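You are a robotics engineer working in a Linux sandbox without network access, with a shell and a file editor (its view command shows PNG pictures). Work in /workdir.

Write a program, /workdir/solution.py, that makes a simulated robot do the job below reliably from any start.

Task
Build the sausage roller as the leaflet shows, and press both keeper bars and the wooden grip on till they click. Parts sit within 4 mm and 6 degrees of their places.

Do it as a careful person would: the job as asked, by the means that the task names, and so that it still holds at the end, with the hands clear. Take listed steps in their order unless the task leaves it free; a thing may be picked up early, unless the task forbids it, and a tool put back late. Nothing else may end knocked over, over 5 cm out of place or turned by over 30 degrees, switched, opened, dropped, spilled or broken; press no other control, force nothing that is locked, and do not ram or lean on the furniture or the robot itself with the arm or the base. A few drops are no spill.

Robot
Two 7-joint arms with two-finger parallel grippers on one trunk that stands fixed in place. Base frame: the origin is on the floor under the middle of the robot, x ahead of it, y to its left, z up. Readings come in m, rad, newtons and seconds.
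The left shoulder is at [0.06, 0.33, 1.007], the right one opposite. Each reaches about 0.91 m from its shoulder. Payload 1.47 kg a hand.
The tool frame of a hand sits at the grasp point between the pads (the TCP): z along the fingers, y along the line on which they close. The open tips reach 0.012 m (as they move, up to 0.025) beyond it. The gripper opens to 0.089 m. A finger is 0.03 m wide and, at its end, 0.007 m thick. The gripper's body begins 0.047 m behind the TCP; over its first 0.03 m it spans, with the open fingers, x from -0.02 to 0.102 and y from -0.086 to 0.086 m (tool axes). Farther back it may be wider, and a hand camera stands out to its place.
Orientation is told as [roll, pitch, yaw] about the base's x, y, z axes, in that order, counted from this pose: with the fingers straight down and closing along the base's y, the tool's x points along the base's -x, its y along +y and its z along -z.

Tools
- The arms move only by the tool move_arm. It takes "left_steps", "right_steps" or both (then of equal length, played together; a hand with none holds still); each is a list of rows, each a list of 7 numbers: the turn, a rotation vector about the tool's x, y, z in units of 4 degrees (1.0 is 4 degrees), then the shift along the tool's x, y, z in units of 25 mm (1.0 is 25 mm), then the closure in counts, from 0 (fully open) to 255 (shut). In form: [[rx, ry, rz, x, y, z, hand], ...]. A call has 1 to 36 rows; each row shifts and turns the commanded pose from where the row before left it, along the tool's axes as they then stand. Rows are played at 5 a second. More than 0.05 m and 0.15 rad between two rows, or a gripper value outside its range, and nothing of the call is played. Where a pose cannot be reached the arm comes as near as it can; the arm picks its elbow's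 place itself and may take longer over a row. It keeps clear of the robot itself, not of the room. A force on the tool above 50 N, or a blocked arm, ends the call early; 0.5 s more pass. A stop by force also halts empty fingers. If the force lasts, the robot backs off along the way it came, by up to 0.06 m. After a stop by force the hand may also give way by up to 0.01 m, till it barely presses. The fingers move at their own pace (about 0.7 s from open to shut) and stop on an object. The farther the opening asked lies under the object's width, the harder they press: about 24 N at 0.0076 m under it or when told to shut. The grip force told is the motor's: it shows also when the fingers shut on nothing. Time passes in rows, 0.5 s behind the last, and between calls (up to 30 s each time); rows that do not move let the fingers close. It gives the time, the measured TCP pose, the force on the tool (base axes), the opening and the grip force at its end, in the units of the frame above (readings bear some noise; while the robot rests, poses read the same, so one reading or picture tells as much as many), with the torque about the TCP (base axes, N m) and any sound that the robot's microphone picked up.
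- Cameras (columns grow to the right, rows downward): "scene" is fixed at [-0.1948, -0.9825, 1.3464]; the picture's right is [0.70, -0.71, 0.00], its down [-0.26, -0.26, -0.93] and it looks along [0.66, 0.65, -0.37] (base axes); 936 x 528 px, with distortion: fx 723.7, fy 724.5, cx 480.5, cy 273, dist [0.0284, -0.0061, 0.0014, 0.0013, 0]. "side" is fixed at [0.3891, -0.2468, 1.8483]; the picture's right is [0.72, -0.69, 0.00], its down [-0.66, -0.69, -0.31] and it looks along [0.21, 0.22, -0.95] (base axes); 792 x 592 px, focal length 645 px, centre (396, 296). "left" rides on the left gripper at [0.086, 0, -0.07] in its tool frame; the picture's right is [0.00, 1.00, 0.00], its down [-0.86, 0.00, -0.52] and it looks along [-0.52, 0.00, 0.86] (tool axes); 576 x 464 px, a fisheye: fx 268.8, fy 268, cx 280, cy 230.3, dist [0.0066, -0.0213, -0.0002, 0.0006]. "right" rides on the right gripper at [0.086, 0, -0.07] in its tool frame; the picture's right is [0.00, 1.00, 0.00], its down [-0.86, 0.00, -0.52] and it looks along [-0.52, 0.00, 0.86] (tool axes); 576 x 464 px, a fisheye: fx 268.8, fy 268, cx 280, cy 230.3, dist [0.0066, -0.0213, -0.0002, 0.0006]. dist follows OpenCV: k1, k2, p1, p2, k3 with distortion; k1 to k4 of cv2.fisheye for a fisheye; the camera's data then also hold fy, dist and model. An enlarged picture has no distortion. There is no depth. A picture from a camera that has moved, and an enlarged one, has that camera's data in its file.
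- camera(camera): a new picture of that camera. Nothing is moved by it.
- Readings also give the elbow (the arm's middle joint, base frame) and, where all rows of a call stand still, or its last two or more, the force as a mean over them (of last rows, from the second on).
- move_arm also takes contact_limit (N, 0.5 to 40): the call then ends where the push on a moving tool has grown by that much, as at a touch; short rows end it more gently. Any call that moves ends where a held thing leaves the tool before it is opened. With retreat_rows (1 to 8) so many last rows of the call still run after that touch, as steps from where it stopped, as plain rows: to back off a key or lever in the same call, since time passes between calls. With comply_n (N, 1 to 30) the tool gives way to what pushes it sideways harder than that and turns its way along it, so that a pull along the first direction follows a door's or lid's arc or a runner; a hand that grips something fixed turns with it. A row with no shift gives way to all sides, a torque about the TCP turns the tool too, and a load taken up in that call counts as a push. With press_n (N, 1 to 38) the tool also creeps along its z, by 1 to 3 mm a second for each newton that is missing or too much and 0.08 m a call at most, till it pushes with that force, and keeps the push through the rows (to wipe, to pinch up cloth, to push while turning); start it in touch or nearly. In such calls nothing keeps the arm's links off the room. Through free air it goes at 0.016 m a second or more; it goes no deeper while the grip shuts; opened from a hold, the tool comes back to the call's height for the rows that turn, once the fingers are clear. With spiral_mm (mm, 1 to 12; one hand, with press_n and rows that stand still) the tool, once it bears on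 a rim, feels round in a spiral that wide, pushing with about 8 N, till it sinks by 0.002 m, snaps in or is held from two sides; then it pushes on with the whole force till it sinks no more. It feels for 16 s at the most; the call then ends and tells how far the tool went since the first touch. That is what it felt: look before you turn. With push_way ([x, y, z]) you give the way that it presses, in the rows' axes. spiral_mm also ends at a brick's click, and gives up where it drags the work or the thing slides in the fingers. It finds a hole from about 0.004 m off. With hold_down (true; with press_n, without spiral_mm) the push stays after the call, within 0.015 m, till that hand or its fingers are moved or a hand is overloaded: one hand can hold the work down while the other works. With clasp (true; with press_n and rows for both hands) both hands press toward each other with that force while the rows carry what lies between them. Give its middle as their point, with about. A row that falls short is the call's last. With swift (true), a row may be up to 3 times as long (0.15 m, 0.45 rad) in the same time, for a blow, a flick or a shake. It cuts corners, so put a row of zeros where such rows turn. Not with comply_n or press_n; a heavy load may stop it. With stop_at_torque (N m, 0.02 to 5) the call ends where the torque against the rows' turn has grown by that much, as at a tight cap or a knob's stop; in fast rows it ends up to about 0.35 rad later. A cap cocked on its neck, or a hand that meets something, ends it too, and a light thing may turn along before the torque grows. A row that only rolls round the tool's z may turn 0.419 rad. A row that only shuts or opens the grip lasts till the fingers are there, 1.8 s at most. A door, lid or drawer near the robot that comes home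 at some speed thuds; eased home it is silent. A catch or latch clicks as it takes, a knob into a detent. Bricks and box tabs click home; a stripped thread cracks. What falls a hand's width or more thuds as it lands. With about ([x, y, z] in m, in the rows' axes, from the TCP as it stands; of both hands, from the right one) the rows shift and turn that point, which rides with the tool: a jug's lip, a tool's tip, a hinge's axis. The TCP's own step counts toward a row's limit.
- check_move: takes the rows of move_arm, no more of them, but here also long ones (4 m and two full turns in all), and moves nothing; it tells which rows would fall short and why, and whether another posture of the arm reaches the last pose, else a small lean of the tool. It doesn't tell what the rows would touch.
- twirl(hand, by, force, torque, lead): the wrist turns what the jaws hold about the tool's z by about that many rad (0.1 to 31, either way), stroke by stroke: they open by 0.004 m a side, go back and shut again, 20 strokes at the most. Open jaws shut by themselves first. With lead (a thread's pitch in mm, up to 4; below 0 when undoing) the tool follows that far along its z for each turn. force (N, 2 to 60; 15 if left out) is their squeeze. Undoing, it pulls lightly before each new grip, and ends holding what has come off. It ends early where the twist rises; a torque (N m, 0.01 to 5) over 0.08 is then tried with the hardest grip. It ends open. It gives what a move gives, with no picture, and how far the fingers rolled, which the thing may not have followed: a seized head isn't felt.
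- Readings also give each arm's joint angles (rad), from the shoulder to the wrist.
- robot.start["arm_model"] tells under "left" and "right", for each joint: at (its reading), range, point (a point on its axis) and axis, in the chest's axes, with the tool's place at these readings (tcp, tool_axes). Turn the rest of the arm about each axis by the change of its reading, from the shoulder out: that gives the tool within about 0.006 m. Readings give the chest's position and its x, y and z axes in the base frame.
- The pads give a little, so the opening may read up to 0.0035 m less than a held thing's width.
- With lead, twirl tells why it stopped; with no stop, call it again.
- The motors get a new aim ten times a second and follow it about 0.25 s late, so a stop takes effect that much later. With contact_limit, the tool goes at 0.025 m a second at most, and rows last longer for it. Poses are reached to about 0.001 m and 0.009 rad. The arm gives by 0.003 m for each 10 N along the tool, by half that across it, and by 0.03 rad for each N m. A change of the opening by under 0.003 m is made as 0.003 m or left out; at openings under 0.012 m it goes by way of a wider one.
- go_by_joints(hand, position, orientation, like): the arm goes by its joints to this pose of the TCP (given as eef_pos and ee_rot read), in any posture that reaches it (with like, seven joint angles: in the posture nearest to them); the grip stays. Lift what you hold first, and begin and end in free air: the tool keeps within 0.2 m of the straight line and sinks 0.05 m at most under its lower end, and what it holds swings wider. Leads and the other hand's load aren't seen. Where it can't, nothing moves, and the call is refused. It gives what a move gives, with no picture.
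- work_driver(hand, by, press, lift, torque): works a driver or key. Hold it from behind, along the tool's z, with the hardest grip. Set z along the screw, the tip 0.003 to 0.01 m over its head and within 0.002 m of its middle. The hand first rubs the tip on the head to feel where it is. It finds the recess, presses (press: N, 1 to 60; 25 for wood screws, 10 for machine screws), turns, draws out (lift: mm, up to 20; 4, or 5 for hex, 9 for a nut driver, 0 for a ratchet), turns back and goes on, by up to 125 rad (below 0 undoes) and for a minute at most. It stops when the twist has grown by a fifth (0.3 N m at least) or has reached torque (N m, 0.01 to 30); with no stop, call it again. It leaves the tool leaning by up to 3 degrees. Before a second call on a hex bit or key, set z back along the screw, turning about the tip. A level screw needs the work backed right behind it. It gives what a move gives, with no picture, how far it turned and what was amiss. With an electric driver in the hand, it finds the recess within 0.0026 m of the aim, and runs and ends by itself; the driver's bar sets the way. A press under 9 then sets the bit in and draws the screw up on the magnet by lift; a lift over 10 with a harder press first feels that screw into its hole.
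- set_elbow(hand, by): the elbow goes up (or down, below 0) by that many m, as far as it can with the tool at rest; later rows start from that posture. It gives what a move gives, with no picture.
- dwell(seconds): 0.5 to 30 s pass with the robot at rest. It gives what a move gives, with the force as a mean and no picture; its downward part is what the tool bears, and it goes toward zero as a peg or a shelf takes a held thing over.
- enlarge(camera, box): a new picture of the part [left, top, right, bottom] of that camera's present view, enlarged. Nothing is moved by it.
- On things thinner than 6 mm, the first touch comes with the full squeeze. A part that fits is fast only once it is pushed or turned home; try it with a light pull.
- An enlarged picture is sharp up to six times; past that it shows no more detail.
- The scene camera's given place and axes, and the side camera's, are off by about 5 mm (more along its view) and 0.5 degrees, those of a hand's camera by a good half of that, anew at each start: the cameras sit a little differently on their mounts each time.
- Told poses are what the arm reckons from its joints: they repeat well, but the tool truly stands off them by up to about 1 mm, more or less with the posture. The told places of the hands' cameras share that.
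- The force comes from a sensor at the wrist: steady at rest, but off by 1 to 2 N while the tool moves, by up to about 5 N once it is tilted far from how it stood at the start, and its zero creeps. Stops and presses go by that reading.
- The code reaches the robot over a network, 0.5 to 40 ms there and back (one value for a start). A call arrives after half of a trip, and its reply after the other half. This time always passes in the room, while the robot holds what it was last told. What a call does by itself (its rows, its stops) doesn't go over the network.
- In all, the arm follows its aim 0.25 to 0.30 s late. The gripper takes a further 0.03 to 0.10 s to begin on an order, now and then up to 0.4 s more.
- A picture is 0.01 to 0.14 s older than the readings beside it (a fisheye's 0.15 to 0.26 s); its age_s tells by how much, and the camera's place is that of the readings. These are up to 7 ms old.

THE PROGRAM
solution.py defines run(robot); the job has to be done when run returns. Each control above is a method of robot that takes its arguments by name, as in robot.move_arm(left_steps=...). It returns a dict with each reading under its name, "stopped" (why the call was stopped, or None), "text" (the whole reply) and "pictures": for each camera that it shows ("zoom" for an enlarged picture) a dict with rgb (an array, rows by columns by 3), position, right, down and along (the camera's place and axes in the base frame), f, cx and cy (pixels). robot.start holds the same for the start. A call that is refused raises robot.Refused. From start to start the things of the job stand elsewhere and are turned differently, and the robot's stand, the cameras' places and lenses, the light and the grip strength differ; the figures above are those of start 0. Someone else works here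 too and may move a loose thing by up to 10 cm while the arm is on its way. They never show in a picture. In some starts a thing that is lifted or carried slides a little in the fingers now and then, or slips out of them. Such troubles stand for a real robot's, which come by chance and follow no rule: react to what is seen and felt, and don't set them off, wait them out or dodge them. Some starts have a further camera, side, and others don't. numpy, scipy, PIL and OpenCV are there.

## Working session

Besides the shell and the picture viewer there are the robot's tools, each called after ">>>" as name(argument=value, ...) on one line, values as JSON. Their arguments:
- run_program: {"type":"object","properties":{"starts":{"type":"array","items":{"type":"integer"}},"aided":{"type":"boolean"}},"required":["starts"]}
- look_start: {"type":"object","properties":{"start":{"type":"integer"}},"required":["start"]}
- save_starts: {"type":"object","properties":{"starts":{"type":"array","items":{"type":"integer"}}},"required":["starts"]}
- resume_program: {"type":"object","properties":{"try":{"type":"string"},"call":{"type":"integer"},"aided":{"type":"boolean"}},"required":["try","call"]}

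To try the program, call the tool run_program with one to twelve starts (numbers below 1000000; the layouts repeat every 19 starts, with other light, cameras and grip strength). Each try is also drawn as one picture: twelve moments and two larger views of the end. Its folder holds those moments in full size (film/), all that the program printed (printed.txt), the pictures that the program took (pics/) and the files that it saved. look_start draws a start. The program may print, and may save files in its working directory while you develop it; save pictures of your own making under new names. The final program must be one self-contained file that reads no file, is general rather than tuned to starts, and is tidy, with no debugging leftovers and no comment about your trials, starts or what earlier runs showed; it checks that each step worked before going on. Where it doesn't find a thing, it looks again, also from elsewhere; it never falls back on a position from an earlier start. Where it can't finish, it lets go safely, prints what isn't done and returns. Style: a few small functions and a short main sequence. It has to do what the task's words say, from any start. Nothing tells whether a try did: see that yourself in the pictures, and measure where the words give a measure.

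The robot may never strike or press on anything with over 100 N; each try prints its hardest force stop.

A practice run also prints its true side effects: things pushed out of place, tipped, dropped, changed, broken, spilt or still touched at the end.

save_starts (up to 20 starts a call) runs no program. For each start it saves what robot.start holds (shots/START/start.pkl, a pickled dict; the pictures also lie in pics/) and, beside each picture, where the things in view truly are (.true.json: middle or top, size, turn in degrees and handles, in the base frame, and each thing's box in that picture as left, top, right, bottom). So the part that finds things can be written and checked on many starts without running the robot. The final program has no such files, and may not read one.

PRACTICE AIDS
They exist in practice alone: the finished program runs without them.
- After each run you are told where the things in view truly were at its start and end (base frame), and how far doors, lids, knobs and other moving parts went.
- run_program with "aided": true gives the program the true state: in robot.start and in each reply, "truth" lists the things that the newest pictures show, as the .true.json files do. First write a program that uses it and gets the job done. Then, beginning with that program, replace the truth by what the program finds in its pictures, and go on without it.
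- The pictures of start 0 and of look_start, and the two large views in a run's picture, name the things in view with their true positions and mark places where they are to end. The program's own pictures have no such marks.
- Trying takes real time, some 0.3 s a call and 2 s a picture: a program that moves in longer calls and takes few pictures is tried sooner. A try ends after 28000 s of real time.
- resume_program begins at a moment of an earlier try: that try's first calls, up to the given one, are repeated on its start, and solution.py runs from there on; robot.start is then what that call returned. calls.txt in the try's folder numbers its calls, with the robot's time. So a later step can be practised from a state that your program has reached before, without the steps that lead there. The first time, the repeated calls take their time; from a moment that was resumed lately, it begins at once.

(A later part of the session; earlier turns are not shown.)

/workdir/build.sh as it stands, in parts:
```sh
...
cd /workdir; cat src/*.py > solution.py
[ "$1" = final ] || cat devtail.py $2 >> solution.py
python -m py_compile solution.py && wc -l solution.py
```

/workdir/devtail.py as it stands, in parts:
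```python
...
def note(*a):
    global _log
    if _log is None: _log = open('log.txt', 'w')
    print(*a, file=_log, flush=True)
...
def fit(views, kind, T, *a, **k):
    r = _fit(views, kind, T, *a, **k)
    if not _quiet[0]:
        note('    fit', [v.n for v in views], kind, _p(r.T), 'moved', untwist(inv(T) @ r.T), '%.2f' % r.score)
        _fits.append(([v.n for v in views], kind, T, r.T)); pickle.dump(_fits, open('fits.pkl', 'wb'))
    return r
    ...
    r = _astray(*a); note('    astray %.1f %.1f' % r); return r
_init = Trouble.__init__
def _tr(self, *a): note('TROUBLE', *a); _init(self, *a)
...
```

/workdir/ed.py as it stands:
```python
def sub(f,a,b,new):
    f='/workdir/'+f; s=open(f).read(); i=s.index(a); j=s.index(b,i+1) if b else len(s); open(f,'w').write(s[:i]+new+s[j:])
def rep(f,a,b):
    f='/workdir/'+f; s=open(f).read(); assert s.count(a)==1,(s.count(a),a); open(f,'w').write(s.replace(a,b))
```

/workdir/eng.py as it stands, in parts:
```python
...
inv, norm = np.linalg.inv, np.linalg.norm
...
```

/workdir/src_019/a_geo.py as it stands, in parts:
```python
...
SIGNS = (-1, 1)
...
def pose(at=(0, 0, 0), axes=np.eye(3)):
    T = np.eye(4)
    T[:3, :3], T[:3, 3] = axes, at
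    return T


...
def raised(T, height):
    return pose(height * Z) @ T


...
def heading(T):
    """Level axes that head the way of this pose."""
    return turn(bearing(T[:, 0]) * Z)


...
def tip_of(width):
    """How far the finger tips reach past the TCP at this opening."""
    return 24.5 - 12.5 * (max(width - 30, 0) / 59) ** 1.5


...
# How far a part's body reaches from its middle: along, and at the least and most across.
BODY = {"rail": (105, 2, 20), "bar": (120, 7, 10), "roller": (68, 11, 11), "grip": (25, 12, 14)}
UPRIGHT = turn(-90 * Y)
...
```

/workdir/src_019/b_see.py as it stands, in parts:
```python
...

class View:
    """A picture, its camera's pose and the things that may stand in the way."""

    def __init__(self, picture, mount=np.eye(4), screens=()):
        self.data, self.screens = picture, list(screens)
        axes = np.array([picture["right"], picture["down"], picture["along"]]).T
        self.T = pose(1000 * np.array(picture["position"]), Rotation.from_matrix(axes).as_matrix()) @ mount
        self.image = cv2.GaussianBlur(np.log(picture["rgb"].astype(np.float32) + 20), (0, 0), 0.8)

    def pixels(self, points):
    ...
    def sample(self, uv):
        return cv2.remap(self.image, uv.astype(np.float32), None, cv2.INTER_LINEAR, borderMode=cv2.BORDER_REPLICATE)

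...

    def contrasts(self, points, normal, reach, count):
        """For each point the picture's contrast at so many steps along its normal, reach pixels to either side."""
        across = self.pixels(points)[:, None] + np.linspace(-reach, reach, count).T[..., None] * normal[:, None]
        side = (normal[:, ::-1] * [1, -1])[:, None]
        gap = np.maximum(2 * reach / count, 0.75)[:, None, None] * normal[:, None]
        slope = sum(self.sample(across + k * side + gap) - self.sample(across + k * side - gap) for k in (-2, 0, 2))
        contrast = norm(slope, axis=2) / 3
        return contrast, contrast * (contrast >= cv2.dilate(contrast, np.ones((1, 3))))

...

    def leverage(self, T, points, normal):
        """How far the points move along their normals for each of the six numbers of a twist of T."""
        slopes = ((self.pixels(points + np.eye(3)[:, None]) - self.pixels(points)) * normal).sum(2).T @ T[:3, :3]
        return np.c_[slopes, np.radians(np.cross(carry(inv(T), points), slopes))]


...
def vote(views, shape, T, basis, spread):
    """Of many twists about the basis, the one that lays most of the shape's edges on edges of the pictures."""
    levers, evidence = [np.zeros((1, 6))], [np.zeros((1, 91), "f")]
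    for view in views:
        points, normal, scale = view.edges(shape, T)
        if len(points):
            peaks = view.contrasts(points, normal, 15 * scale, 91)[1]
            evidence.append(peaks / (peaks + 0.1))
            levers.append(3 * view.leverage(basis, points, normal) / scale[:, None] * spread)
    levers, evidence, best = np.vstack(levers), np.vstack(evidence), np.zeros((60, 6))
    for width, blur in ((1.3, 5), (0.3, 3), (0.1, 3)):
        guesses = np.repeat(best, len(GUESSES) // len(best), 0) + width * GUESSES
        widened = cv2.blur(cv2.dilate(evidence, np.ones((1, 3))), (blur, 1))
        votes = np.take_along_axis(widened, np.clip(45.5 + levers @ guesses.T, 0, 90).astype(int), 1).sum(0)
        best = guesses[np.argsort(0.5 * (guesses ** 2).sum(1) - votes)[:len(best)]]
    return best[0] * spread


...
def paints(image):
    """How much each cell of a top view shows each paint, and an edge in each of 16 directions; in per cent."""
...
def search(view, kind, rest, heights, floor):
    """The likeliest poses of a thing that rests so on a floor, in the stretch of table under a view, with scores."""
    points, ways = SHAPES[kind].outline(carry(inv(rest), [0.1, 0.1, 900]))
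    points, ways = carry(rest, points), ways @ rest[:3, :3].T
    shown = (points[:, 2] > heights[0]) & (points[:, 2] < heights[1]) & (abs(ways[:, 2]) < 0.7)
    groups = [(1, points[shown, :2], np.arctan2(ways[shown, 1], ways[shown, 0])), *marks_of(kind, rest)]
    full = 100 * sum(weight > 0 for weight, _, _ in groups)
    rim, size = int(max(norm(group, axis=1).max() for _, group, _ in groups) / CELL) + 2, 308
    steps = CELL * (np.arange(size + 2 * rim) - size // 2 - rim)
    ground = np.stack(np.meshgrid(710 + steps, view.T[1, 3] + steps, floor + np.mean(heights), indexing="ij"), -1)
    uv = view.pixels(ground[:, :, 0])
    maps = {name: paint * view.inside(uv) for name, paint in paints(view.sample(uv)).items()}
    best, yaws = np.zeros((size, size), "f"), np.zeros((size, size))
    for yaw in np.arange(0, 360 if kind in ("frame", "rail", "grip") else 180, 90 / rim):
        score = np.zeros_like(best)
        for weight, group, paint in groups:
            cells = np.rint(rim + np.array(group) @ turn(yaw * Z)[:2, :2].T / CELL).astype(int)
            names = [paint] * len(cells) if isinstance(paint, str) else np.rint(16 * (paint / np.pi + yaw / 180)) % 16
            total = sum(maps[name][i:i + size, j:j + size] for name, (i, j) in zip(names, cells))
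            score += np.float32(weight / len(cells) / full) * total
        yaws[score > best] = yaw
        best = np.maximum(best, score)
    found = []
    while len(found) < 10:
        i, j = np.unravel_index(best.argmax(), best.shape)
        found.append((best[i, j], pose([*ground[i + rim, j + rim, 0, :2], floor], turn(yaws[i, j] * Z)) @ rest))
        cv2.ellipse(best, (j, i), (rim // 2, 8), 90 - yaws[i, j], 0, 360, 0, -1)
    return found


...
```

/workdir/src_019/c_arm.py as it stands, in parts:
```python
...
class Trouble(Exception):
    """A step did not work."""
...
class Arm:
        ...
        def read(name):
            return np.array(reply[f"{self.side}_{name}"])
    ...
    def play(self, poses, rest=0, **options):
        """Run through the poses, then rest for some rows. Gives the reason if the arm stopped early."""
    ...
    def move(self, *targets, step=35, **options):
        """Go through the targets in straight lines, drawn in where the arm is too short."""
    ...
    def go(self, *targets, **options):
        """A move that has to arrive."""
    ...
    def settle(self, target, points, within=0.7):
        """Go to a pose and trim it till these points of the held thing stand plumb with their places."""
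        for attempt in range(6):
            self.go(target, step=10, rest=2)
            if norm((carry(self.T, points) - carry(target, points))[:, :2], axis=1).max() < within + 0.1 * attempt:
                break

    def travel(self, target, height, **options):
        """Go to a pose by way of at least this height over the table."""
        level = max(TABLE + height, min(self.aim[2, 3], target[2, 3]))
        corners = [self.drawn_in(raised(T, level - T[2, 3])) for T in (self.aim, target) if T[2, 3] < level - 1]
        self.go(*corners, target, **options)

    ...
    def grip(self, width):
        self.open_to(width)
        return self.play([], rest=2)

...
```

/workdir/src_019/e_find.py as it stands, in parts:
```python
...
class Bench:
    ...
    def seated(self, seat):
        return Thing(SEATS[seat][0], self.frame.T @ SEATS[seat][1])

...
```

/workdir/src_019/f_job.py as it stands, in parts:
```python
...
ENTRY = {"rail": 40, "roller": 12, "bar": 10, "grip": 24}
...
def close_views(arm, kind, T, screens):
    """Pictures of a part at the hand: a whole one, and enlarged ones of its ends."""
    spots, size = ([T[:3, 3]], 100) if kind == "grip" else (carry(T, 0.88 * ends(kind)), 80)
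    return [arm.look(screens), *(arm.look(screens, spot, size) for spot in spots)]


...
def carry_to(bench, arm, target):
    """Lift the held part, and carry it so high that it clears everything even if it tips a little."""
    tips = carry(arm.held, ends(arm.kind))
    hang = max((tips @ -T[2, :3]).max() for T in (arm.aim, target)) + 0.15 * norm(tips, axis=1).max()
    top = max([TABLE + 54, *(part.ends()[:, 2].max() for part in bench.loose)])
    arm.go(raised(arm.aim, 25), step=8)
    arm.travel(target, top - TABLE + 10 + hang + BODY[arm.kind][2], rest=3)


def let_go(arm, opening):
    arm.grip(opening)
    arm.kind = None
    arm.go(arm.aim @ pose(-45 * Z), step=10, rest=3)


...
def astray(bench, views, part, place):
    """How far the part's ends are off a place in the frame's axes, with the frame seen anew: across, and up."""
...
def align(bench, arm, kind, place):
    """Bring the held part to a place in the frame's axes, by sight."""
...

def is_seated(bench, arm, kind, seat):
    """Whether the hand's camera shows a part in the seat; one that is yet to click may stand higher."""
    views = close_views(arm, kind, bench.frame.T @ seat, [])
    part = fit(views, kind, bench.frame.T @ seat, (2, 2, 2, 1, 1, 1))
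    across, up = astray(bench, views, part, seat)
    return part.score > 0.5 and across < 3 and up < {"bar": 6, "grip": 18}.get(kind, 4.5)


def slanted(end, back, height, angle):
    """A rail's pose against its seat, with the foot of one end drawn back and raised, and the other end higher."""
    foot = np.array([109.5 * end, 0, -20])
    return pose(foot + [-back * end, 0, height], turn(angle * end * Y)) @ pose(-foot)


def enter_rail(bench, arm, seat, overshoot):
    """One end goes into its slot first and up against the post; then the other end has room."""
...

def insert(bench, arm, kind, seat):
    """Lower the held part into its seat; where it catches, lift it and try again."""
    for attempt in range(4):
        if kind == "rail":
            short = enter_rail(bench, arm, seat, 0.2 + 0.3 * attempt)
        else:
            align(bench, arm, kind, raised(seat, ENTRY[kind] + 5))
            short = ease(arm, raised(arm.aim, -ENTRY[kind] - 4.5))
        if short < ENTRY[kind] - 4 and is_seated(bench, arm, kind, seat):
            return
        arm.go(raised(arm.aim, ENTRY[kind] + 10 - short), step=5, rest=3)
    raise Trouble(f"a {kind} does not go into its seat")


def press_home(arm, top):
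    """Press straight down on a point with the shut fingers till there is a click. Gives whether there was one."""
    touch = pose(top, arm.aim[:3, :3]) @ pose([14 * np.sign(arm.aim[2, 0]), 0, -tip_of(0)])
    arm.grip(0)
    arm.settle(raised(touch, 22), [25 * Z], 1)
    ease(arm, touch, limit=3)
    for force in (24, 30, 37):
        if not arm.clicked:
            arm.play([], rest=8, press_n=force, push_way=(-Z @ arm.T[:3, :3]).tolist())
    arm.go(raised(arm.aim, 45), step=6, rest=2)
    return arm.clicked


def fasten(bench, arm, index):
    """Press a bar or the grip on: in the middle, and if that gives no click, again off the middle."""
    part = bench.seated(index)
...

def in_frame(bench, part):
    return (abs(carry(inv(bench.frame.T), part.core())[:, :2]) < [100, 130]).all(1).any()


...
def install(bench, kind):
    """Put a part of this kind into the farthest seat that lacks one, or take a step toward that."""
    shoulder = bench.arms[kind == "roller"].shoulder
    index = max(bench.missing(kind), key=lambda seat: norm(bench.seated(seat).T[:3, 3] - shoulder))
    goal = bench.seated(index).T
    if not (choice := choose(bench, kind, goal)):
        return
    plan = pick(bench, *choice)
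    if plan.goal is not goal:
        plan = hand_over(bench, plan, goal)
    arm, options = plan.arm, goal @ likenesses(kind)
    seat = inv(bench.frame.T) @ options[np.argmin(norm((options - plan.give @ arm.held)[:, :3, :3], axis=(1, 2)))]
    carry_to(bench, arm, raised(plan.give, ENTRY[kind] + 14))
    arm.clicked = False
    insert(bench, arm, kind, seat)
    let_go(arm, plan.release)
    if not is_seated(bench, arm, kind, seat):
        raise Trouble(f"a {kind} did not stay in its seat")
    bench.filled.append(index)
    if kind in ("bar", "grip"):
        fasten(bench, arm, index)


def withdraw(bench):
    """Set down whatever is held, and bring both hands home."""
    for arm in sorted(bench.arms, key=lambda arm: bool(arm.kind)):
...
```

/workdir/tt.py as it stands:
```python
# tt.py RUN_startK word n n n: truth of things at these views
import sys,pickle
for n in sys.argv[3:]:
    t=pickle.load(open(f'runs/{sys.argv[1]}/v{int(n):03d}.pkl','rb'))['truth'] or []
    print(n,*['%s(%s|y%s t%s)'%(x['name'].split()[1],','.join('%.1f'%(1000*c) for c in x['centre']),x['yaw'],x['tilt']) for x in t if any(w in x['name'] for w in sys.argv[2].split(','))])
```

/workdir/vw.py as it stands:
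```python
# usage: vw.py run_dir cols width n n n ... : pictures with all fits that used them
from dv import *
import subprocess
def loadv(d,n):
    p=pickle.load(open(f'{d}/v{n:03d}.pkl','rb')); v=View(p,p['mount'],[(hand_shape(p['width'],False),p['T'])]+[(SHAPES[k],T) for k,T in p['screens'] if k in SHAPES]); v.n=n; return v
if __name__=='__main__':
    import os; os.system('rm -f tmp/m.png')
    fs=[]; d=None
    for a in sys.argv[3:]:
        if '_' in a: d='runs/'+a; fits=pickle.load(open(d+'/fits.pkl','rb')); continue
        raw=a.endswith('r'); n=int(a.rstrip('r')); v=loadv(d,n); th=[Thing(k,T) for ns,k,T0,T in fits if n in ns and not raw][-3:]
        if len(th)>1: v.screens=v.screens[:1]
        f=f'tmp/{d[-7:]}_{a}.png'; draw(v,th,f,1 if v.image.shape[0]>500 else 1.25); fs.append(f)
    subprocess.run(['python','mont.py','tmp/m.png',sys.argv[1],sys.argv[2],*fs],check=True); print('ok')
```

```bash
cd /workdir && cat > p.py <<'E'
from ed import *
f='src/b_see.py'
rep(f,'''cv2.GaussianBlur(np.log(picture["rgb"].astype(np.float32) + 20), (0, 0), 0.8)''','''cv2.GaussianBlur(picture["rgb"].astype(np.float32) + 20, (0, 0), 0.8)''')
sub(f,'''    def contrasts(self''','''    def leverage''','''    def flanks(self, points, normal, reach, count):
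        """The colours just before and behind so many steps along each point's normal, reach pixels to either side."""
        across = self.pixels(points)[:, None] + np.linspace(-reach, reach, count).T[..., None] * normal[:, None]
        side = (normal[:, ::-1] * [1, -1])[:, None]
        gap = np.maximum(2 * reach / count, 0.75)[:, None, None] * normal[:, None]
        return [sum(self.sample(across + k * side + j * gap) for k in (-2, 0, 2)) for j in SIGNS]

    def offsets(self, points, normal, reach):
        """For each point the way to the likeliest edge along its normal, and how clear that edge is."""
        before, behind = self.flanks(points, normal, reach, 25)
        contrast = norm((behind - before) / before.mean(1, keepdims=True), axis=2)
        peaks, steps, each = peaks_of(contrast), np.linspace(-1, 1, 25), np.arange(len(points))
        best = (peaks * np.exp(-2 * steps ** 2))[:, 1:-1].argmax(1) + 1
        low, top, high = (contrast[each, best + k] for k in (-1, 0, 1))
        way = steps[best] + np.clip((low - high) / np.minimum(low - 2 * top + high, -1e-6), -1, 1) / 24
        return way * reach, (np.minimum(peaks[each, best] / 0.08, 1) * (1 - way ** 2)) ** 2

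''')
rep(f,'''class View:
''','''def peaks_of(rows):
    return rows * (rows >= cv2.dilate(rows, np.ones((1, 3))))


class View:
''')
rep(f,'''            peaks = view.contrasts(points, normal, 15 * scale, 91)[1]
''','''            peaks = peaks_of(norm(np.log(np.divide(*view.flanks(points, normal, 15 * scale, 91))), axis=2))
''')
rep(f,'paints(view.sample(uv))','paints(np.log(view.sample(uv)))')
E
python p.py; export OMP_NUM_THREADS=1; time python t18.py
```

```text
019_start10 298 [ 1.57 -0.69 -0.08] 0.89
019_start10 302 [ 1.   -0.13 -0.19] 0.86
019_start10 307 [ 0.93 -0.69 -0.13] 0.88
019_start10 314 [ 0.87 -0.38 -0.19] 0.86
019_start10 321 [ 0.8  -0.08 -0.22] 0.91
019_start10 326 [ 1.12 -0.1   0.  ] 0.89
019_start10 332 [ 0.41  0.03 -0.22] 0.90
019_start10 337 [ 1.37 -0.46 -0.4 ] 0.89
019_start10 375 [ 0.63 -0.18 -2.35] 0.90
019_start10 381 [ 0.89 -0.12 -2.5 ] 0.90
019_start10 453 [0.51 0.41 2.06] 0.79
019_start10 457 [2.26 0.27 0.11] 0.74
019_start10 464 [ 1.63 -0.02  0.67] 0.79
019_start10 468 [1.5  0.21 1.12] 0.74
rail 34 mean [-0.    0.01  0.53 -0.39 -0.66  1.08  0.82  0.83 22.15] 
    sd [0.54 0.49 0.37 1.   0.75 0.52 0.03 0.02 7.76]
roller 86 mean [-0.55 -0.06 -0.79 -0.4  -0.94  0.06  0.76  0.81  1.59] 
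    sd [0.55 0.81 2.03 0.82 0.61 2.19 0.05 0.06 3.81]
bar 34 mean [ 0.2  -0.43 -0.21 -0.35 -0.82  0.05  0.83  0.78 23.47] 
    sd [ 0.91  0.65  1.08  0.66  0.89  1.13  0.05  0.07 10.35]
grip 9 mean [-0.08 -0.32  0.35 -0.19  0.    1.03  0.8   0.73  6.67] 
    sd [0.76 0.74 0.82 0.33 1.38 1.13 0.02 0.04 9.48]
real	1m2.197s
user	1m1.749s
sys	0m0.404s
```

```bash
cd /workdir && cat > t19.py <<'E'
import re,glob
out={}
for d in sorted(glob.glob('runs/01[3789]_*')):
    L=open(d+'/log.txt').read().split('\n'); zs=[]
    for i,l in enumerate(L):
        m=re.match(r'  #\d+ t\d+ \w n\d+ \([-\d.]+,[-\d.]+,([\d.]+)\|',l)
        if m: zs.append((float(m[1]),'conta6' in l,'TOUCH' in l))
        m=re.match(r'IS_SEATED (\w+)',l)
        if m and zs[-1][1]:
            k=m[1]; up=[x for x in L[i:i+5] if 'astray' in x]
            drop=zs[-2][0]-zs[-1][0]
            out.setdefault(k,[]).append('%.0f%s/%s'%(drop,'T'*zs[-1][2],up[0].split()[-1] if up else '-'))
for k in out: print(k,*out[k])
E
python t19.py
```

```text
rail 52/0.7 52/1.3 52/2.2 52/1.2 52/1.3 52/2.0 51/1.8 52/1.3 52/1.5 51/1.8 51/1.5 51/0.9 51/2.1 52/2.0 51/1.4 52/1.1 51/1.5
roller 16/0.9 17/-0.8 17/5.1 17/1.8 17/2.8 16/3.1 17/1.7 16/1.0 16/1.1 16/0.8 17/1.5 14/1.9 17/1.7 14/1.6 16/0.4 15/1.9 17/1.0 16/0.1 16/1.3 16/1.6 16/0.8 16/2.5 16/4.2 14/1.2 16/1.0 16/0.6 18/1.8 15/0.4 17/0.6 16/0.7 17/0.0 16/0.7 16/0.4 17/1.6 16/1.2 16/1.7 17/0.9 16/0.7 16/0.6 16/1.7 16/4.0
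bar 14/0.9 15/0.8 14/-0.2 14/2.1 10T/4.4 15/0.1 14/0.6 9T/5.4 13/0.4 15/0.6 13T/1.1
grip 27T/1.7 26/3.6 26T/2.3 28T/1.7
```

```bash
cd /workdir && cat > p.py <<'E'
from ed import *
rep('src/a_geo.py','"bar": (120, 7, 10)','"bar": (108, 7, 10)')
f='src/f_job.py'
rep(f,'''    arm.go(raised(arm.aim, 25), step=8)
    arm.travel(target''','''    if arm.move(raised(arm.aim, 25), step=8, contact_limit=15):
        let_go(arm, arm.width + 8)
        raise Trouble("a part does not come up")
    arm.travel(target''')
sub(f,'def is_seated','def slanted','''def is_seated(bench, arm, kind, seat):
    """Whether the hand's camera shows a part in the seat."""
    views = close_views(arm, kind, bench.frame.T @ seat, [])
    part = fit(views, kind, bench.frame.T @ seat, (2, 2, 2, 1, 1, 1))
    across, up = astray(bench, views, part, seat)
    return part.score > 0.5 and across < 3.5 and up < 7


''')
sub(f,'def insert','def in_frame','''def insert(bench, arm, kind, seat):
    """Lower the held part into its seat; where it catches, lift it and try a little to one side."""
    sideways = heading(arm.aim)[:, 0] @ bench.frame.T[:3, :3]
    for attempt, offset in enumerate((0, 1.3, -1.3, 0, 2.6, -2.6)):
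        if kind == "rail":
            short = enter_rail(bench, arm, seat, 0.2 + 0.25 * attempt)
        else:
            align(bench, arm, kind, pose(offset * sideways + (ENTRY[kind] + 5) * Z) @ seat)
            short = ease(arm, raised(arm.aim, -ENTRY[kind] - 4.5))
        if short < (8 if kind == "grip" else 4) and is_seated(bench, arm, kind, seat):
            return
        arm.go(raised(arm.aim, ENTRY[kind] + 10 - short), step=5, rest=3)
    raise Trouble(f"a {kind} does not go into its seat")


def press_home(arm, part):
    """Press straight down on a part's middle with the shut fingers till there is a click, unless it stands too high."""
    top = raised(part.T, 7 if part.kind == "bar" else 33)[:3, 3]
    touch = pose(top, arm.aim[:3, :3]) @ pose([14 * np.sign(arm.aim[2, 0]), 0, -tip_of(0)])
    arm.grip(0)
    arm.settle(raised(touch, 22), [25 * Z], 1)
    if ease(arm, touch, limit=3) > (5.5 if part.kind == "bar" else 10) and not arm.clicked:
        raise Trouble(f"a {part.kind} stands too high to be pressed")
    for force in (24, 30, 37):
        if not arm.clicked:
            arm.play([], rest=8, press_n=force, push_way=(-Z @ arm.T[:3, :3]).tolist())


''')
rep(f,'''    bench.filled.append(index)
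    if kind in ("bar", "grip"):
        fasten(bench, arm, index)
''','''    if kind in ("bar", "grip"):
        press_home(arm, bench.seated(index))
        bench.unheard += [index] * (not arm.clicked)
    bench.filled.append(index)
    arm.go(raised(arm.aim, 20), step=6)
''')
rep('devtail.py',"""_init = Trouble""","""_ease = ease
def ease(*a, **k):
    r = _ease(*a, **k); note('    short %.1f' % r); return r
_init = Trouble""")
E
python p.py; grep -h -A12 "PRESS_HOME" runs/019_start1/log.txt | tail -9 | cut -c1-160; grep -A8 "PICK roller" runs/019_start1/log.txt | head -3;  grep -B2 "ALIGN roller" runs/019_start1/log.txt | head -3 | cut -c1-150
```

```text
  #418 t673 r n8 (760.2,21.6,839.4|0.4,20.8,-151.8) w0.0 F[-9.8 -4.9 23.8] q37,62,-23,52,26,48,-11 press24 push_[-0.3419582634502766, -0.004698556127182535, 0.9
  #419 t676 r n10 (758.4,21.4,861.4|0.5,20.3,-151.8) w0.0 F[ 0.3  0.4 -0.7] q37,60,-23,51,24,51,-11    
  #420 t677 r n2 (758.4,21.5,861.3|0.5,20.3,-151.8) w0.0 F[ 0.4  0.4 -0.7] q37,60,-23,51,24,51,-11    
  #421 t678 r n6 (759.8,21.1,884.7|0.0,20.2,-152.0) w0.0 F[ 0.2  0.4 -0.7] q36,59,-23,48,24,54,-10    
WITHDRAW #421
  #422 t679 l n1 (572.1,350.3,980.0|0.0,24.8,180.0) w88.8 F[0.4 0.7 0.1] q3,-7,-5,132,0,30,-2    
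  #423 t680 r n1 (759.8,21.1,884.7|0.0,20.2,-152.0) w0.0 F[ 0.4  0.2 -0.6] q36,59,-23,48,24,54,-10    
LET_GO 8.0 #423
  #424 t681 r n2 (759.8,21.1,884.7|0.0,20.2,-152.0) w8.0 F[ 0.3  0.2 -0.6] q36,59,-23,48,24,54,-10    
PICK roller(554.8,-290.4,754.5|0.1,-0.1,85.6) #101
  #102 t167 l n2 (542.2,33.0,890.3|0.3,19.8,93.3) w12.0 F[ 0.3  0.6 -0.4] q13,17,14,112,19,42,-73    
  #103 t171 l n16 (571.2,350.0,980.2|-0.1,25.0,-180.0) w88.8 F[0.4 0.1 0.1] q-4,-7,2,132,2,30,-4    
  #111 t185 r n4 (556.3,-289.8,797.9|-0.5,-0.1,-94.1) w21.6 F[ 0.1  0.  -1.3] q23,21,-18,121,10,39,-88    
  #112 t189 r n18 (623.0,92.6,818.7|0.0,0.2,-177.3) w21.6 F[-0.1 -0.1 -0.9] q46,61,-19,50,18,70,27    
ALIGN roller #112
```

```bash
cd /workdir && cat > p.py <<'E'
from ed import *
f='src/f_job.py'
rep(f,'contact_limit=15','contact_limit=8')
rep(f,'''push_way=(-Z @ arm.T[:3, :3]).tolist())
''','''push_way=(-Z @ arm.T[:3, :3]).tolist())
    arm.move(raised(arm.aim, 45), step=6, rest=3)
    arm.aim = arm.T
''')
rep(f,'''    arm.go(raised(arm.aim, 20), step=6)
''','')
E
python p.py
./build.sh dev dev_drop.py
```

```text
1412 solution.py
```

>>> run_program(starts=[10,22,25,27,28,30,31,32], aided=true)

```text
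start 10: the program ran to its end; ended at 1922 s after 1159 calls; force stops 0; side effects: sr keeper0 is still touched; picture: runs/020_start10/film.png
truly, at the start (base frame, m): sausage roller frame middle [0.685, -0.057, 0.767], turned 172.0 degrees; notched side rail middle [0.688, 0.367, 0.764], turned 3.0 degrees; notched side rail middle [0.69, 0.322, 0.764], turned 3.0 degrees; steel roller middle [0.621, -0.357, 0.755], turned -88.0 degrees; steel roller middle [0.673, -0.355, 0.755], turned -88.0 degrees; steel roller middle [0.725, -0.354, 0.755], turned -88.0 degrees; steel roller middle [0.777, -0.352, 0.755], turned -88.0 degrees; steel roller middle [0.829, -0.35, 0.755], turned -88.0 degrees; black keeper bar middle [0.692, 0.277, 0.751], turned -87.0 degrees; black keeper bar middle [0.694, 0.232, 0.751], turned -87.0 degrees; wooden roller grip middle [0.696, 0.184, 0.777], turned -87.0 degrees; roller rail tray middle [0.692, 0.274, 0.751], turned -87.0 degrees
truly, at the end (base frame, m): sausage roller frame middle [0.685, -0.057, 0.767], turned 172.0 degrees; notched side rail middle [0.792, -0.071, 0.765], turned -98.0 degrees; notched side rail middle [0.629, -0.049, 0.765], turned -98.0 degrees; steel roller middle [0.715, -0.021, 0.776], turned -8.0 degrees; steel roller middle [0.721, 0.019, 0.776], turned -8.0 degrees; steel roller middle [0.711, -0.06, 0.776], turned -8.0 degrees; steel roller middle [0.706, -0.1, 0.776], turned -8.0 degrees; steel roller middle [0.701, -0.14, 0.776], turned -8.0 degrees; black keeper bar middle [0.789, -0.084, 0.814], turned -8.0 degrees; black keeper bar middle [0.694, 0.232, 0.751], turned -87.0 degrees; wooden roller grip middle [0.696, 0.184, 0.777], turned -87.0 degrees; roller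 tray middle [0.723, -0.354, 0.747], turned -88.0 degrees; sausage roller leaflet middle [0.98, -0.05, 0.873], turned -90.0 degrees; roller rail tray middle [0.692, 0.274, 0.751], turned -87.0 degrees
Looking again: INJECTED DROP of a rail
Looking again: INJECTED DROP of a rail
Looking again: the right arm did not arrive (stopped in row 9 (right hand): the held thing left the tool; the commanded pose is now the measured one)
Looking again: a rail is out of reach
Looking again: a rail does not go into its seat
Looking again: a rail is not where it was seen
Looking again: INJECTED DROP of a roller
Looking again: the right arm did not arrive (None)
Looking again: INJECTED DROP of a roller
Looking again: the left arm did not arrive (stopped in row 6 (left hand): the held thing left the tool; the commanded pose is now the measured one)
Looking again: a bar does not go into its seat
Looking again: there is no place for a bar
Looking again: there is no place for a bar
Looking again: there is no place for a bar
Looking again: there is no place for a bar
Looking again: there is no place for a bar
Looking again: there is no place for a bar
Looking again: there is no place for a bar
Not done: fit a bar, fit a bar, fit a grip.
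calls 1159 cpu 1018

start 22: the program ran to its end; ended at 814 s after 563 calls; force stops 0; side effects: none; picture: runs/020_start22/film.png
truly, at the start (base frame, m): sausage roller frame middle [0.66, -0.001, 0.767], turned 4.0 degrees; notched side rail middle [0.663, 0.425, 0.764], turned 4.0 degrees; notched side rail middle [0.666, 0.38, 0.764], turned 4.0 degrees; steel roller middle [0.558, -0.327, 0.755], turned -94.0 degrees; steel roller middle [0.61, -0.331, 0.755], turned -94.0 degrees; steel roller middle [0.662, -0.335, 0.755], turned -94.0 degrees; steel roller middle [0.714, -0.339, 0.755], turned -94.0 degrees; steel roller middle [0.765, -0.342, 0.755], turned -94.0 degrees; black keeper bar middle [0.669, 0.335, 0.751], turned -86.0 degrees; black keeper bar middle [0.672, 0.29, 0.751], turned -86.0 degrees; wooden roller grip middle [0.577, 0.229, 0.758], turned 27.0 degrees; roller tray middle [0.662, -0.335, 0.747], turned -94.0 degrees; roller rail tray middle [0.67, 0.332, 0.751], turned -86.0 degrees
truly, at the end (base frame, m): sausage roller frame middle [0.66, -0.001, 0.767], turned 4.0 degrees; notched side rail middle [0.717, 0.003, 0.765], turned -86.0 degrees; notched side rail middle [0.552, -0.009, 0.765], turned -86.0 degrees; steel roller middle [0.632, 0.037, 0.776], turned 4.0 degrees; steel roller middle [0.629, 0.076, 0.776], turned -176.0 degrees; steel roller middle [0.635, -0.003, 0.776], turned 4.0 degrees; steel roller middle [0.638, -0.043, 0.776], turned -176.0 degrees; steel roller middle [0.64, -0.083, 0.776], turned -176.0 degrees; black keeper bar middle [0.716, 0.003, 0.792], turned -176.0 degrees; black keeper bar middle [0.553, -0.009, 0.792], turned -176.0 degrees; wooden roller grip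 middle [0.764, 0.007, 0.779], turned 50.0 degrees; roller tray middle [0.664, -0.335, 0.747], turned -94.0 degrees; roller rail tray middle [0.669, 0.332, 0.751], turned -86.0 degrees
Looking again: INJECTED DROP of a roller
Looking again: INJECTED DROP of a roller
The sausage roller is built.
calls 563 cpu 258

start 25: the program ran to its end; ended at 2263 s after 959 calls; force stops 0; side effects: none; picture: runs/020_start25/film.png
truly, at the start (base frame, m): sausage roller frame middle [0.681, 0.031, 0.767], turned -88.0 degrees; notched side rail middle [0.655, 0.493, 0.764], turned 2.0 degrees; notched side rail middle [0.656, 0.448, 0.764], turned 2.0 degrees; steel roller middle [0.56, -0.252, 0.755], turned -96.0 degrees; steel roller middle [0.612, -0.258, 0.755], turned -96.0 degrees; steel roller middle [0.663, -0.264, 0.755], turned -96.0 degrees; steel roller middle [0.715, -0.269, 0.755], turned -96.0 degrees; steel roller middle [0.767, -0.275, 0.755], turned -96.0 degrees; black keeper bar middle [0.658, 0.403, 0.751], turned -88.0 degrees; black keeper bar middle [0.659, 0.358, 0.751], turned -88.0 degrees; wooden roller grip middle [0.755, 0.196, 0.754], turned 176.0 degrees; roller rail tray middle [0.658, 0.4, 0.751], turned -88.0 degrees
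truly, at the end (base frame, m): sausage roller frame middle [0.681, 0.031, 0.767], turned -88.0 degrees; notched side rail middle [0.647, 0.422, 0.754], turned 2.0 degrees; notched side rail middle [0.684, -0.025, 0.765], turned 2.0 degrees; steel roller middle [0.56, -0.252, 0.755], turned -96.0 degrees; steel roller middle [0.612, -0.258, 0.755], turned -96.0 degrees; steel roller middle [0.663, -0.264, 0.755], turned -96.0 degrees; steel roller middle [0.715, -0.269, 0.755], turned -96.0 degrees; steel roller middle [0.767, -0.275, 0.755], turned -96.0 degrees; black keeper bar middle [0.658, 0.402, 0.751], turned -88.0 degrees; black keeper bar middle [0.659, 0.357, 0.751], turned -88.0 degrees; wooden roller grip middle [0.755, 0.196, 0.754], turned 176.0 degrees; roller rail tray middle [0.658, 0.399, 0.751], turned -88.0 degrees; roller tray middle [0.664, -0.264, 0.747], turned -96.0 degrees
Looking again: INJECTED DROP of a rail
Looking again: a rail is out of reach
Looking again: a rail is out of reach
Looking again: a rail is out of reach
Looking again: a bar is out of reach
Looking again: a bar is out of reach
Looking again: a bar is out of reach
Looking again: the grasp missed a rail
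Looking again: a bar is out of reach
Looking again: a bar is out of reach
Not done: fit a rail, fit a roller, fit a roller, fit a roller, fit a roller, fit a roller, fit a bar, fit a bar, fit a grip.
calls 959 cpu 1808

start 27: the program ran to its end; ended at 999 s after 647 calls; force stops 0; side effects: sr keeper0 is still touched; picture: runs/020_start27/film.png
truly, at the start (base frame, m): sausage roller frame middle [0.654, -0.016, 0.767], turned 89.0 degrees; notched side rail middle [0.68, 0.403, 0.764], turned 0.0 degrees; notched side rail middle [0.68, 0.358, 0.764], turned 0.0 degrees; steel roller middle [0.568, -0.315, 0.755], turned -89.0 degrees; steel roller middle [0.62, -0.313, 0.755], turned -89.0 degrees; steel roller middle [0.672, -0.312, 0.755], turned -89.0 degrees; steel roller middle [0.724, -0.311, 0.755], turned -89.0 degrees; steel roller middle [0.776, -0.31, 0.755], turned -89.0 degrees; black keeper bar middle [0.68, 0.313, 0.751], turned -90.0 degrees; black keeper bar middle [0.68, 0.268, 0.751], turned -90.0 degrees; wooden roller grip middle [0.519, 0.184, 0.753], turned 172.0 degrees; roller tray middle [0.673, -0.312, 0.747], turned -89.0 degrees; roller rail tray middle [0.68, 0.31, 0.751], turned -90.0 degrees
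truly, at the end (base frame, m): sausage roller frame middle [0.654, -0.016, 0.767], turned 89.0 degrees; notched side rail middle [0.652, -0.123, 0.765], turned -1.0 degrees; notched side rail middle [0.655, 0.041, 0.765], turned -1.0 degrees; steel roller middle [0.734, -0.042, 0.776], turned 89.0 degrees; steel roller middle [0.694, -0.042, 0.776], turned 89.0 degrees; steel roller middle [0.614, -0.039, 0.776], turned -91.0 degrees; steel roller middle [0.654, -0.041, 0.776], turned -91.0 degrees; steel roller middle [0.574, -0.038, 0.776], turned -91.0 degrees; black keeper bar middle [0.653, -0.107, 0.794], turned -21.0 degrees; black keeper bar middle [0.68, 0.268, 0.751], turned -90.0 degrees; wooden roller grip middle [0.519, 0.184, 0.753], turned 172.0 degrees; roller tray middle [0.673, -0.312, 0.747], turned -89.0 degrees; sausage roller leaflet middle [0.93, 0.0, 0.873], turned -90.0 degrees; roller rail tray middle [0.68, 0.31, 0.751], turned -90.0 degrees
Looking again: INJECTED DROP of a roller
Looking again: the right arm did not arrive (stopped in row 8 (right hand): the held thing left the tool; the commanded pose is now the measured one)
Looking again: a roller is not where it was seen
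Looking again: INJECTED DROP of a roller
Looking again: INJECTED DROP of a bar
Looking again: there is no place for a bar
Looking again: there is no place for a bar
Looking again: there is no place for a bar
Looking again: there is no place for a bar
Looking again: there is no place for a bar
Looking again: there is no place for a bar
Looking again: there is no place for a bar
Looking again: there is no place for a bar
Not done: fit a roller, fit a roller, fit a bar, fit a bar, fit a grip.
calls 647 cpu 414

start 28: the program ran to its end; ended at 1086 s after 714 calls; force stops 0; side effects: none; picture: runs/020_start28/film.png
truly, at the start (base frame, m): sausage roller frame middle [0.669, -0.015, 0.767], turned -87.0 degrees; notched side rail middle [0.664, 0.4, 0.764], turned 2.0 degrees; notched side rail middle [0.666, 0.355, 0.764], turned 2.0 degrees; steel roller middle [0.572, -0.323, 0.755], turned -88.0 degrees; steel roller middle [0.624, -0.321, 0.755], turned -88.0 degrees; steel roller middle [0.676, -0.32, 0.755], turned -88.0 degrees; steel roller middle [0.728, -0.318, 0.755], turned -88.0 degrees; steel roller middle [0.778, -0.289, 0.756], turned 91.0 degrees; black keeper bar middle [0.668, 0.31, 0.751], turned -88.0 degrees; black keeper bar middle [0.67, 0.265, 0.751], turned -88.0 degrees; wooden roller grip middle [0.724, 0.204, 0.758], turned -174.0 degrees
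truly, at the end (base frame, m): sausage roller frame middle [0.669, -0.015, 0.767], turned -87.0 degrees; notched side rail middle [0.671, -0.072, 0.765], turned 3.0 degrees; notched side rail middle [0.664, 0.092, 0.765], turned 3.0 degrees; steel roller middle [0.707, 0.013, 0.776], turned 93.0 degrees; steel roller middle [0.667, 0.011, 0.776], turned 93.0 degrees; steel roller middle [0.628, 0.007, 0.776], turned 93.0 degrees; steel roller middle [0.588, 0.007, 0.776], turned 93.0 degrees; steel roller middle [0.747, 0.014, 0.776], turned -87.0 degrees; black keeper bar middle [0.672, -0.072, 0.792], turned -87.0 degrees; black keeper bar middle [0.664, 0.092, 0.792], turned 93.0 degrees; wooden roller grip middle [0.674, -0.12, 0.779], turned -133.0 degrees; roller rail tray middle [0.668, 0.307, 0.751], turned -88.0 degrees; roller tray middle [0.679, -0.32, 0.747], turned -88.0 degrees
Looking again: INJECTED DROP of a roller
Looking again: INJECTED DROP of a roller
Looking again: a roller does not go into its seat
Looking again: INJECTED DROP of a bar
Not done: make a bar click.
calls 714 cpu 390

start 30: the program ran to its end; ended at 2166 s after 1426 calls; force stops 0; side effects: none; picture: runs/020_start30/film.png
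truly, at the start (base frame, m): sausage roller frame middle [0.64, 0.033, 0.767], turned -93.0 degrees; notched side rail middle [0.671, 0.478, 0.764], turned -2.0 degrees; notched side rail middle [0.67, 0.433, 0.764], turned -2.0 degrees; steel roller middle [0.566, -0.238, 0.755], turned -94.0 degrees; steel roller middle [0.618, -0.242, 0.755], turned -94.0 degrees; steel roller middle [0.67, -0.246, 0.755], turned -94.0 degrees; steel roller middle [0.721, -0.25, 0.755], turned -94.0 degrees; steel roller middle [0.773, -0.254, 0.755], turned -94.0 degrees; black keeper bar middle [0.668, 0.388, 0.751], turned -92.0 degrees; black keeper bar middle [0.667, 0.343, 0.751], turned -92.0 degrees; wooden roller grip middle [0.581, 0.296, 0.758], turned 130.0 degrees; roller rail tray middle [0.668, 0.385, 0.751], turned -92.0 degrees; roller tray middle [0.67, -0.246, 0.747], turned -94.0 degrees
truly, at the end (base frame, m): sausage roller frame middle [0.64, 0.032, 0.767], turned -92.0 degrees; notched side rail middle [0.645, 0.14, 0.765], turned -2.0 degrees; notched side rail middle [0.638, -0.024, 0.765], turned -2.0 degrees; steel roller middle [0.722, 0.054, 0.776], turned -92.0 degrees; steel roller middle [0.681, 0.057, 0.776], turned -93.0 degrees; steel roller middle [0.642, 0.059, 0.776], turned -92.0 degrees; steel roller middle [0.601, 0.06, 0.776], turned -92.0 degrees; steel roller middle [0.561, 0.062, 0.776], turned -92.0 degrees; black keeper bar middle [0.645, 0.14, 0.792], turned -92.0 degrees; black keeper bar middle [0.638, -0.024, 0.792], turned -92.0 degrees; wooden roller grip middle [0.636, -0.072, 0.779], turned 8.0 degrees; roller rail tray middle [0.668, 0.383, 0.751], turned -92.0 degrees; roller tray middle [0.675, -0.247, 0.747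], turned -94.0 degrees
Looking again: INJECTED DROP of a rail
Looking again: INJECTED DROP of a roller
Looking again: a bar is out of reach
Looking again: INJECTED DROP of a roller
Looking again: a bar is not where it was seen
Looking again: a roller does not go into its seat
Looking again: a roller is not where it was seen
Looking again: a roller does not go into its seat
Looking again: INJECTED DROP of a bar
Looking again: INJECTED DROP of a bar
The sausage roller is built.
calls 1426 cpu 1094

start 31: the program ran to its end; ended at 690 s after 384 calls; force stops 0; side effects: none; picture: runs/020_start31/film.png
truly, at the start (base frame, m): sausage roller frame middle [0.7, -0.058, 0.767], turned -85.0 degrees; notched side rail middle [0.719, 0.359, 0.764], turned -2.0 degrees; notched side rail middle [0.717, 0.314, 0.764], turned -2.0 degrees; steel roller middle [0.613, -0.392, 0.755], turned -86.0 degrees; steel roller middle [0.665, -0.389, 0.755], turned -86.0 degrees; steel roller middle [0.717, -0.385, 0.755], turned -86.0 degrees; steel roller middle [0.769, -0.382, 0.755], turned -86.0 degrees; steel roller middle [0.821, -0.379, 0.755], turned -86.0 degrees; black keeper bar middle [0.716, 0.269, 0.751], turned -92.0 degrees; black keeper bar middle [0.714, 0.224, 0.751], turned -92.0 degrees; wooden roller grip middle [0.749, 0.177, 0.757], turned 69.0 degrees
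truly, at the end (base frame, m): sausage roller frame middle [0.7, -0.058, 0.767], turned -85.0 degrees; notched side rail middle [0.692, 0.082, 0.742], turned 5.0 degrees; notched side rail middle [0.705, -0.114, 0.765], turned 5.0 degrees; steel roller middle [0.613, -0.392, 0.755], turned -86.0 degrees; steel roller middle [0.665, -0.389, 0.755], turned -86.0 degrees; steel roller middle [0.717, -0.385, 0.755], turned -86.0 degrees; steel roller middle [0.769, -0.382, 0.755], turned -86.0 degrees; steel roller middle [0.821, -0.379, 0.755], turned -86.0 degrees; black keeper bar middle [0.716, 0.268, 0.751], turned -92.0 degrees; black keeper bar middle [0.714, 0.223, 0.751], turned -92.0 degrees; wooden roller grip middle [0.75, 0.178, 0.757], turned 69.0 degrees; roller tray middle [0.717, -0.385, 0.747], turned -86.0 degrees; roller rail tray middle [0.716, 0.265, 0.751], turned -92.0 degrees; camp grill knob middle [0.72, 0.375, 0.603], turned -90.0 degrees; camp grill knob middle [0.72, 0.311, 0.603], turned -90.0 degrees; burner tube middle [0.723, -0.37, 0.597], turned -90.0 degrees
Looking again: INJECTED DROP of a rail
Looking again: INJECTED DROP of a rail
Looking again: a rail is out of reach
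Looking again: a rail is out of reach
Looking again: a rail is out of reach
Looking again: a rail is out of reach
Looking again: a rail is out of reach
Looking again: a rail is out of reach
Not done: fit a rail, fit a roller, fit a roller, fit a roller, fit a roller, fit a roller, fit a bar, fit a bar, fit a grip.
calls 384 cpu 445

start 32: the program ran to its end; ended at 518 s after 274 calls; force stops 0; side effects: none; picture: runs/020_start32/film.png
truly, at the start (base frame, m): sausage roller frame middle [0.7, -0.009, 0.767], turned 84.0 degrees; notched side rail middle [0.722, 0.398, 0.764], turned -6.0 degrees; notched side rail middle [0.717, 0.354, 0.764], turned -6.0 degrees; steel roller middle [0.621, -0.315, 0.755], turned -90.0 degrees; steel roller middle [0.673, -0.315, 0.755], turned -90.0 degrees; steel roller middle [0.725, -0.315, 0.755], turned -90.0 degrees; steel roller middle [0.777, -0.315, 0.755], turned -90.0 degrees; steel roller middle [0.829, -0.315, 0.755], turned -90.0 degrees; black keeper bar middle [0.713, 0.309, 0.751], turned -96.0 degrees; black keeper bar middle [0.708, 0.264, 0.751], turned -96.0 degrees; wooden roller grip middle [0.664, 0.228, 0.758], turned -21.0 degrees
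truly, at the end (base frame, m): sausage roller frame middle [0.7, -0.008, 0.767], turned 84.0 degrees; notched side rail middle [0.709, 0.151, 0.742], turned -6.0 degrees; notched side rail middle [0.688, -0.115, 0.765], turned -6.0 degrees; steel roller middle [0.621, -0.315, 0.755], turned -90.0 degrees; steel roller middle [0.673, -0.315, 0.755], turned -90.0 degrees; steel roller middle [0.725, -0.315, 0.755], turned -90.0 degrees; steel roller middle [0.777, -0.315, 0.755], turned -90.0 degrees; steel roller middle [0.829, -0.315, 0.755], turned -90.0 degrees; black keeper bar middle [0.713, 0.309, 0.751], turned -96.0 degrees; black keeper bar middle [0.708, 0.264, 0.751], turned -96.0 degrees; wooden roller grip middle [0.662, 0.223, 0.757], turned -99.0 degrees; roller rail tray middle [0.712, 0.305, 0.751], turned -96.0 degrees; roller tray middle [0.726, -0.315, 0.747], turned -90.0 degrees
Looking again: INJECTED DROP of a rail
Looking again: a rail is out of reach
Looking again: a rail is out of reach
Looking again: a rail is out of reach
Looking again: a rail is out of reach
Looking again: a rail is out of reach
Looking again: a rail is out of reach
Not done: fit a rail, fit a roller, fit a roller, fit a roller, fit a roller, fit a roller, fit a bar, fit a bar, fit a grip.
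calls 274 cpu 324
```

```bash
cd /workdir; for s in 10 25; do echo == $s; python sm.py 020_start$s | cut -c1-200; done
```

```text
== 10
  #41 LOOSE 0 10
   PICK rail(687,367,764|0,0,2) #47 T(688,367,764|y3 t0)
   HAND_OVER #54
   PICK rail(640,200,849|0,0,-90) #59 T(640,198,850|y-90 t1)
#75 INJECTED DROP of a rail
  #118 LOOSE 0 10 rail(744,5,763|-1,-1,84)0.79P
   PICK rail(744,5,763|-1,-1,84) #118 T(745,5,764|y-96 t2)
#128 INJECTED DROP of a rail
  #172 LOOSE 0 10 rail(744,3,763|-1,-1,85)0.79P
   PICK rail(744,3,763|-1,-1,85) #172 T(744,3,764|y-95 t2)
#181 the right arm did not arrive (stopped in row 9 (right hand): the held thing left the tool; the command
  #256 LOOSE 0 10 rail(787,-53,764|0,0,87)0.81P
   PICK rail(787,-53,764|0,0,87) #256 T(786,-51,765|y-92 t0)
#257 a rail cannot be grasped
   SHIFT rail(787,-53,763|1,0,87) #260
   SLIDE rail(787,-53,763|1,0,87) #260
#260 a rail is out of reach
  #317 LOOSE 0 10 roller(621,-359,752|-6,0,91)0.72P rail(877,-152,769|140,2,88)0.72P
   PICK rail(689,322,764|0,0,2) #321 T(690,322,764|y3 t0)
   HAND_OVER #328
   PICK rail(639,201,849|0,0,-90) #333 T(639,199,849|y-90 t1)
#424 a rail does not go into its seat
   SET_DOWN #426
  #509 LOOSE 0 10 roller(724,-355,752|-6,0,91)0.66P roller(671,-357,752|6,-2,92)0.59P rail(592,-259,760|103,-5,15)0.70P
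   SHIFT rail(786,-53,761|0,0,87) #509
   PICK rail(786,-53,761|0,0,87) #509 T(786,-51,765|y-92 t0)
   SET_DOWN #516
  #570 LOOSE 0 10 roller(724,-355,751|-6,0,91)0.74P roller(775,-354,752|-7,-2,93)0.74P roller(620,-358,752|-6,0,91)0.65P roller(670,-357,753|-5,-2,92)0.62P rail(678,223,783|103,-6,-172)0.68P
   PICK rail(678,223,783|103,-6,-172) #570 T(640,-199,760|y-180 t0)
#571 a rail is not where it was seen
  #600 LOOSE 0 10 roller(724,-355,752|0,0,91)0.71P rail(592,-259,758|100,-5,15)0.68P
   PICK rail(639,-200,759|0,0,0) #608 T(640,-199,760|y-180 t0)
   HAND_OVER #642
#696 INJECTED DROP of a roller
  #811 LOOSE 2 8 roller(882,-235,750|0,0,75)0.44
   PICK roller(673,-357,754|0,0,91) #811 T(673,-355,755|y-88 t2)
#853 the right arm did not arrive (None)
   SET_DOWN #855
#858 INJECTED DROP of a roller
  #896 LOOSE 3 7 roller(707,-38,777|0,-1,158)0.61P
   PICK roller(707,-38,777|0,-1,158) #896 T(707,-38,781|y-22 t12)
   HAND_OVER #1017
#1019 the left arm did not arrive (stopped in row 6 (left hand): the held thing left the tool; the commanded
  #1032 LOOSE 7 3
   PICK bar(664,276,751|0,0,1) #1036 T(671,277,756|y-89 t2)
#1145 a bar does not go into its seat
   SET_DOWN #1147
#1147 there is no place for a bar
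   SET_DOWN #1149
#1149 there is no place for a bar
   SET_DOWN #1151
#1151 there is no place for a bar
   SET_DOWN #1153
#1153 there is no place for a bar
   SET_DOWN #1155
#1155 there is no place for a bar
   SET_DOWN #1157
#1157 there is no place for a bar
   SET_DOWN #1159
#1159 there is no place for a bar
== 25
  #40 LOOSE 0 10 grip(755,194,752|0,-1,-6)0.77P
   PICK rail(654,492,763|0,0,1) #46 T(655,493,764|y2 t0)
#56 INJECTED DROP of a rail
  #172 LOOSE 0 10 bar(656,358,748|3,-2,1)0.88P grip(755,194,750|7,-1,-5)0.77P bar(656,-395,771|-25,-1,174)0.73P rail(646,425,762|97,0,1)0.68P
   SHIFT rail(646,425,762|97,0,1) #172
   SLIDE rail(646,425,762|97,0,1) #172
#172 a rail is out of reach
  #285 LOOSE 0 10 bar(654,357,759|2,0,2)0.88P grip(755,194,751|11,-1,-5)0.76P bar(663,-383,746|6,0,174)0.68P rail(646,424,763|100,0,1)0.68P
   SHIFT rail(646,424,763|100,0,1) #285
   SLIDE rail(646,424,763|100,0,1) #285
#285 a rail is out of reach
  #345 LOOSE 0 10 grip(755,194,751|8,-1,-5)0.76P bar(665,401,751|97,0,1)0.72P rail(646,423,756|77,-1,1)0.68P
   PICK rail(655,446,763|0,0,1) #347 T(656,447,764|y2 t0)
#375 a rail cannot be grasped
   SHIFT rail(647,421,754|65,0,1) #378
   SLIDE rail(647,421,754|65,0,1) #378
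#378 a rail is out of reach
  #473 LOOSE 0 9 grip(755,194,752|-8,-1,-6)0.77P bar(685,-36,779|100,-3,1)0.76P rail(560,-244,782|70,0,-96)0.71P
   SHIFT bar(685,-36,779|100,-3,1) #473
   SLIDE bar(685,-36,779|100,-3,1) #473
#473 a bar is out of reach
  #559 LOOSE 0 9 grip(754,194,752|7,-1,-6)0.77P bar(690,-36,778|10,0,2)0.78P rail(558,-244,778|69,2,-97)0.69P
   SHIFT bar(690,-36,778|10,0,2) #559
   SLIDE bar(690,-36,778|10,0,2) #559
#559 a bar is out of reach
  #661 LOOSE 0 9 grip(755,194,751|0,-1,-5)0.77P roller(714,-269,753|6,0,83)0.71P bar(685,-38,781|3,-3,1)0.75P rail(646,423,762|88,0,1)0.70P
   SHIFT bar(685,-38,781|3,-3,1) #661
   PICK bar(685,-38,781|3,-3,1) #661 T(659,357,751|y-88 t0)
#662 a bar cannot be grasped
   SHIFT bar(683,-33,773|92,2,2) #665
   SLIDE bar(683,-33,773|92,2,2) #665
#665 a bar is out of reach
  #741 LOOSE 0 9 grip(755,194,752|7,-1,-6)0.77P bar(659,400,754|97,4,2)0.72P rail(560,-242,781|68,11,-100)0.70P
   PICK rail(560,-242,781|68,11,-100) #741 T(684,-25,765|y2 t0)
#748 the grasp missed a rail
  #848 LOOSE 0 9 grip(754,194,752|7,-1,-6)0.77P bar(679,-39,785|94,0,2)0.73P rail(478,-32,764|77,-5,86)0.70P
   SHIFT bar(679,-39,785|94,0,2) #848
   PICK bar(679,-39,785|94,0,2) #848 T(659,357,751|y-88 t0)
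#849 a bar cannot be grasped
   SHIFT bar(679,-34,778|4,0,2) #852
   SLIDE bar(679,-34,778|4,0,2) #852
#852 a bar is out of reach
  #957 LOOSE 0 9 grip(754,195,752|0,-1,-6)0.77P rail(646,421,754|66,0,2)0.79P bar(689,-36,777|100,-2,1)0.77P
   SHIFT bar(689,-36,777|100,-2,1) #957
   SLIDE bar(689,-36,777|100,-2,1) #957
#957 a bar is out of reach
```

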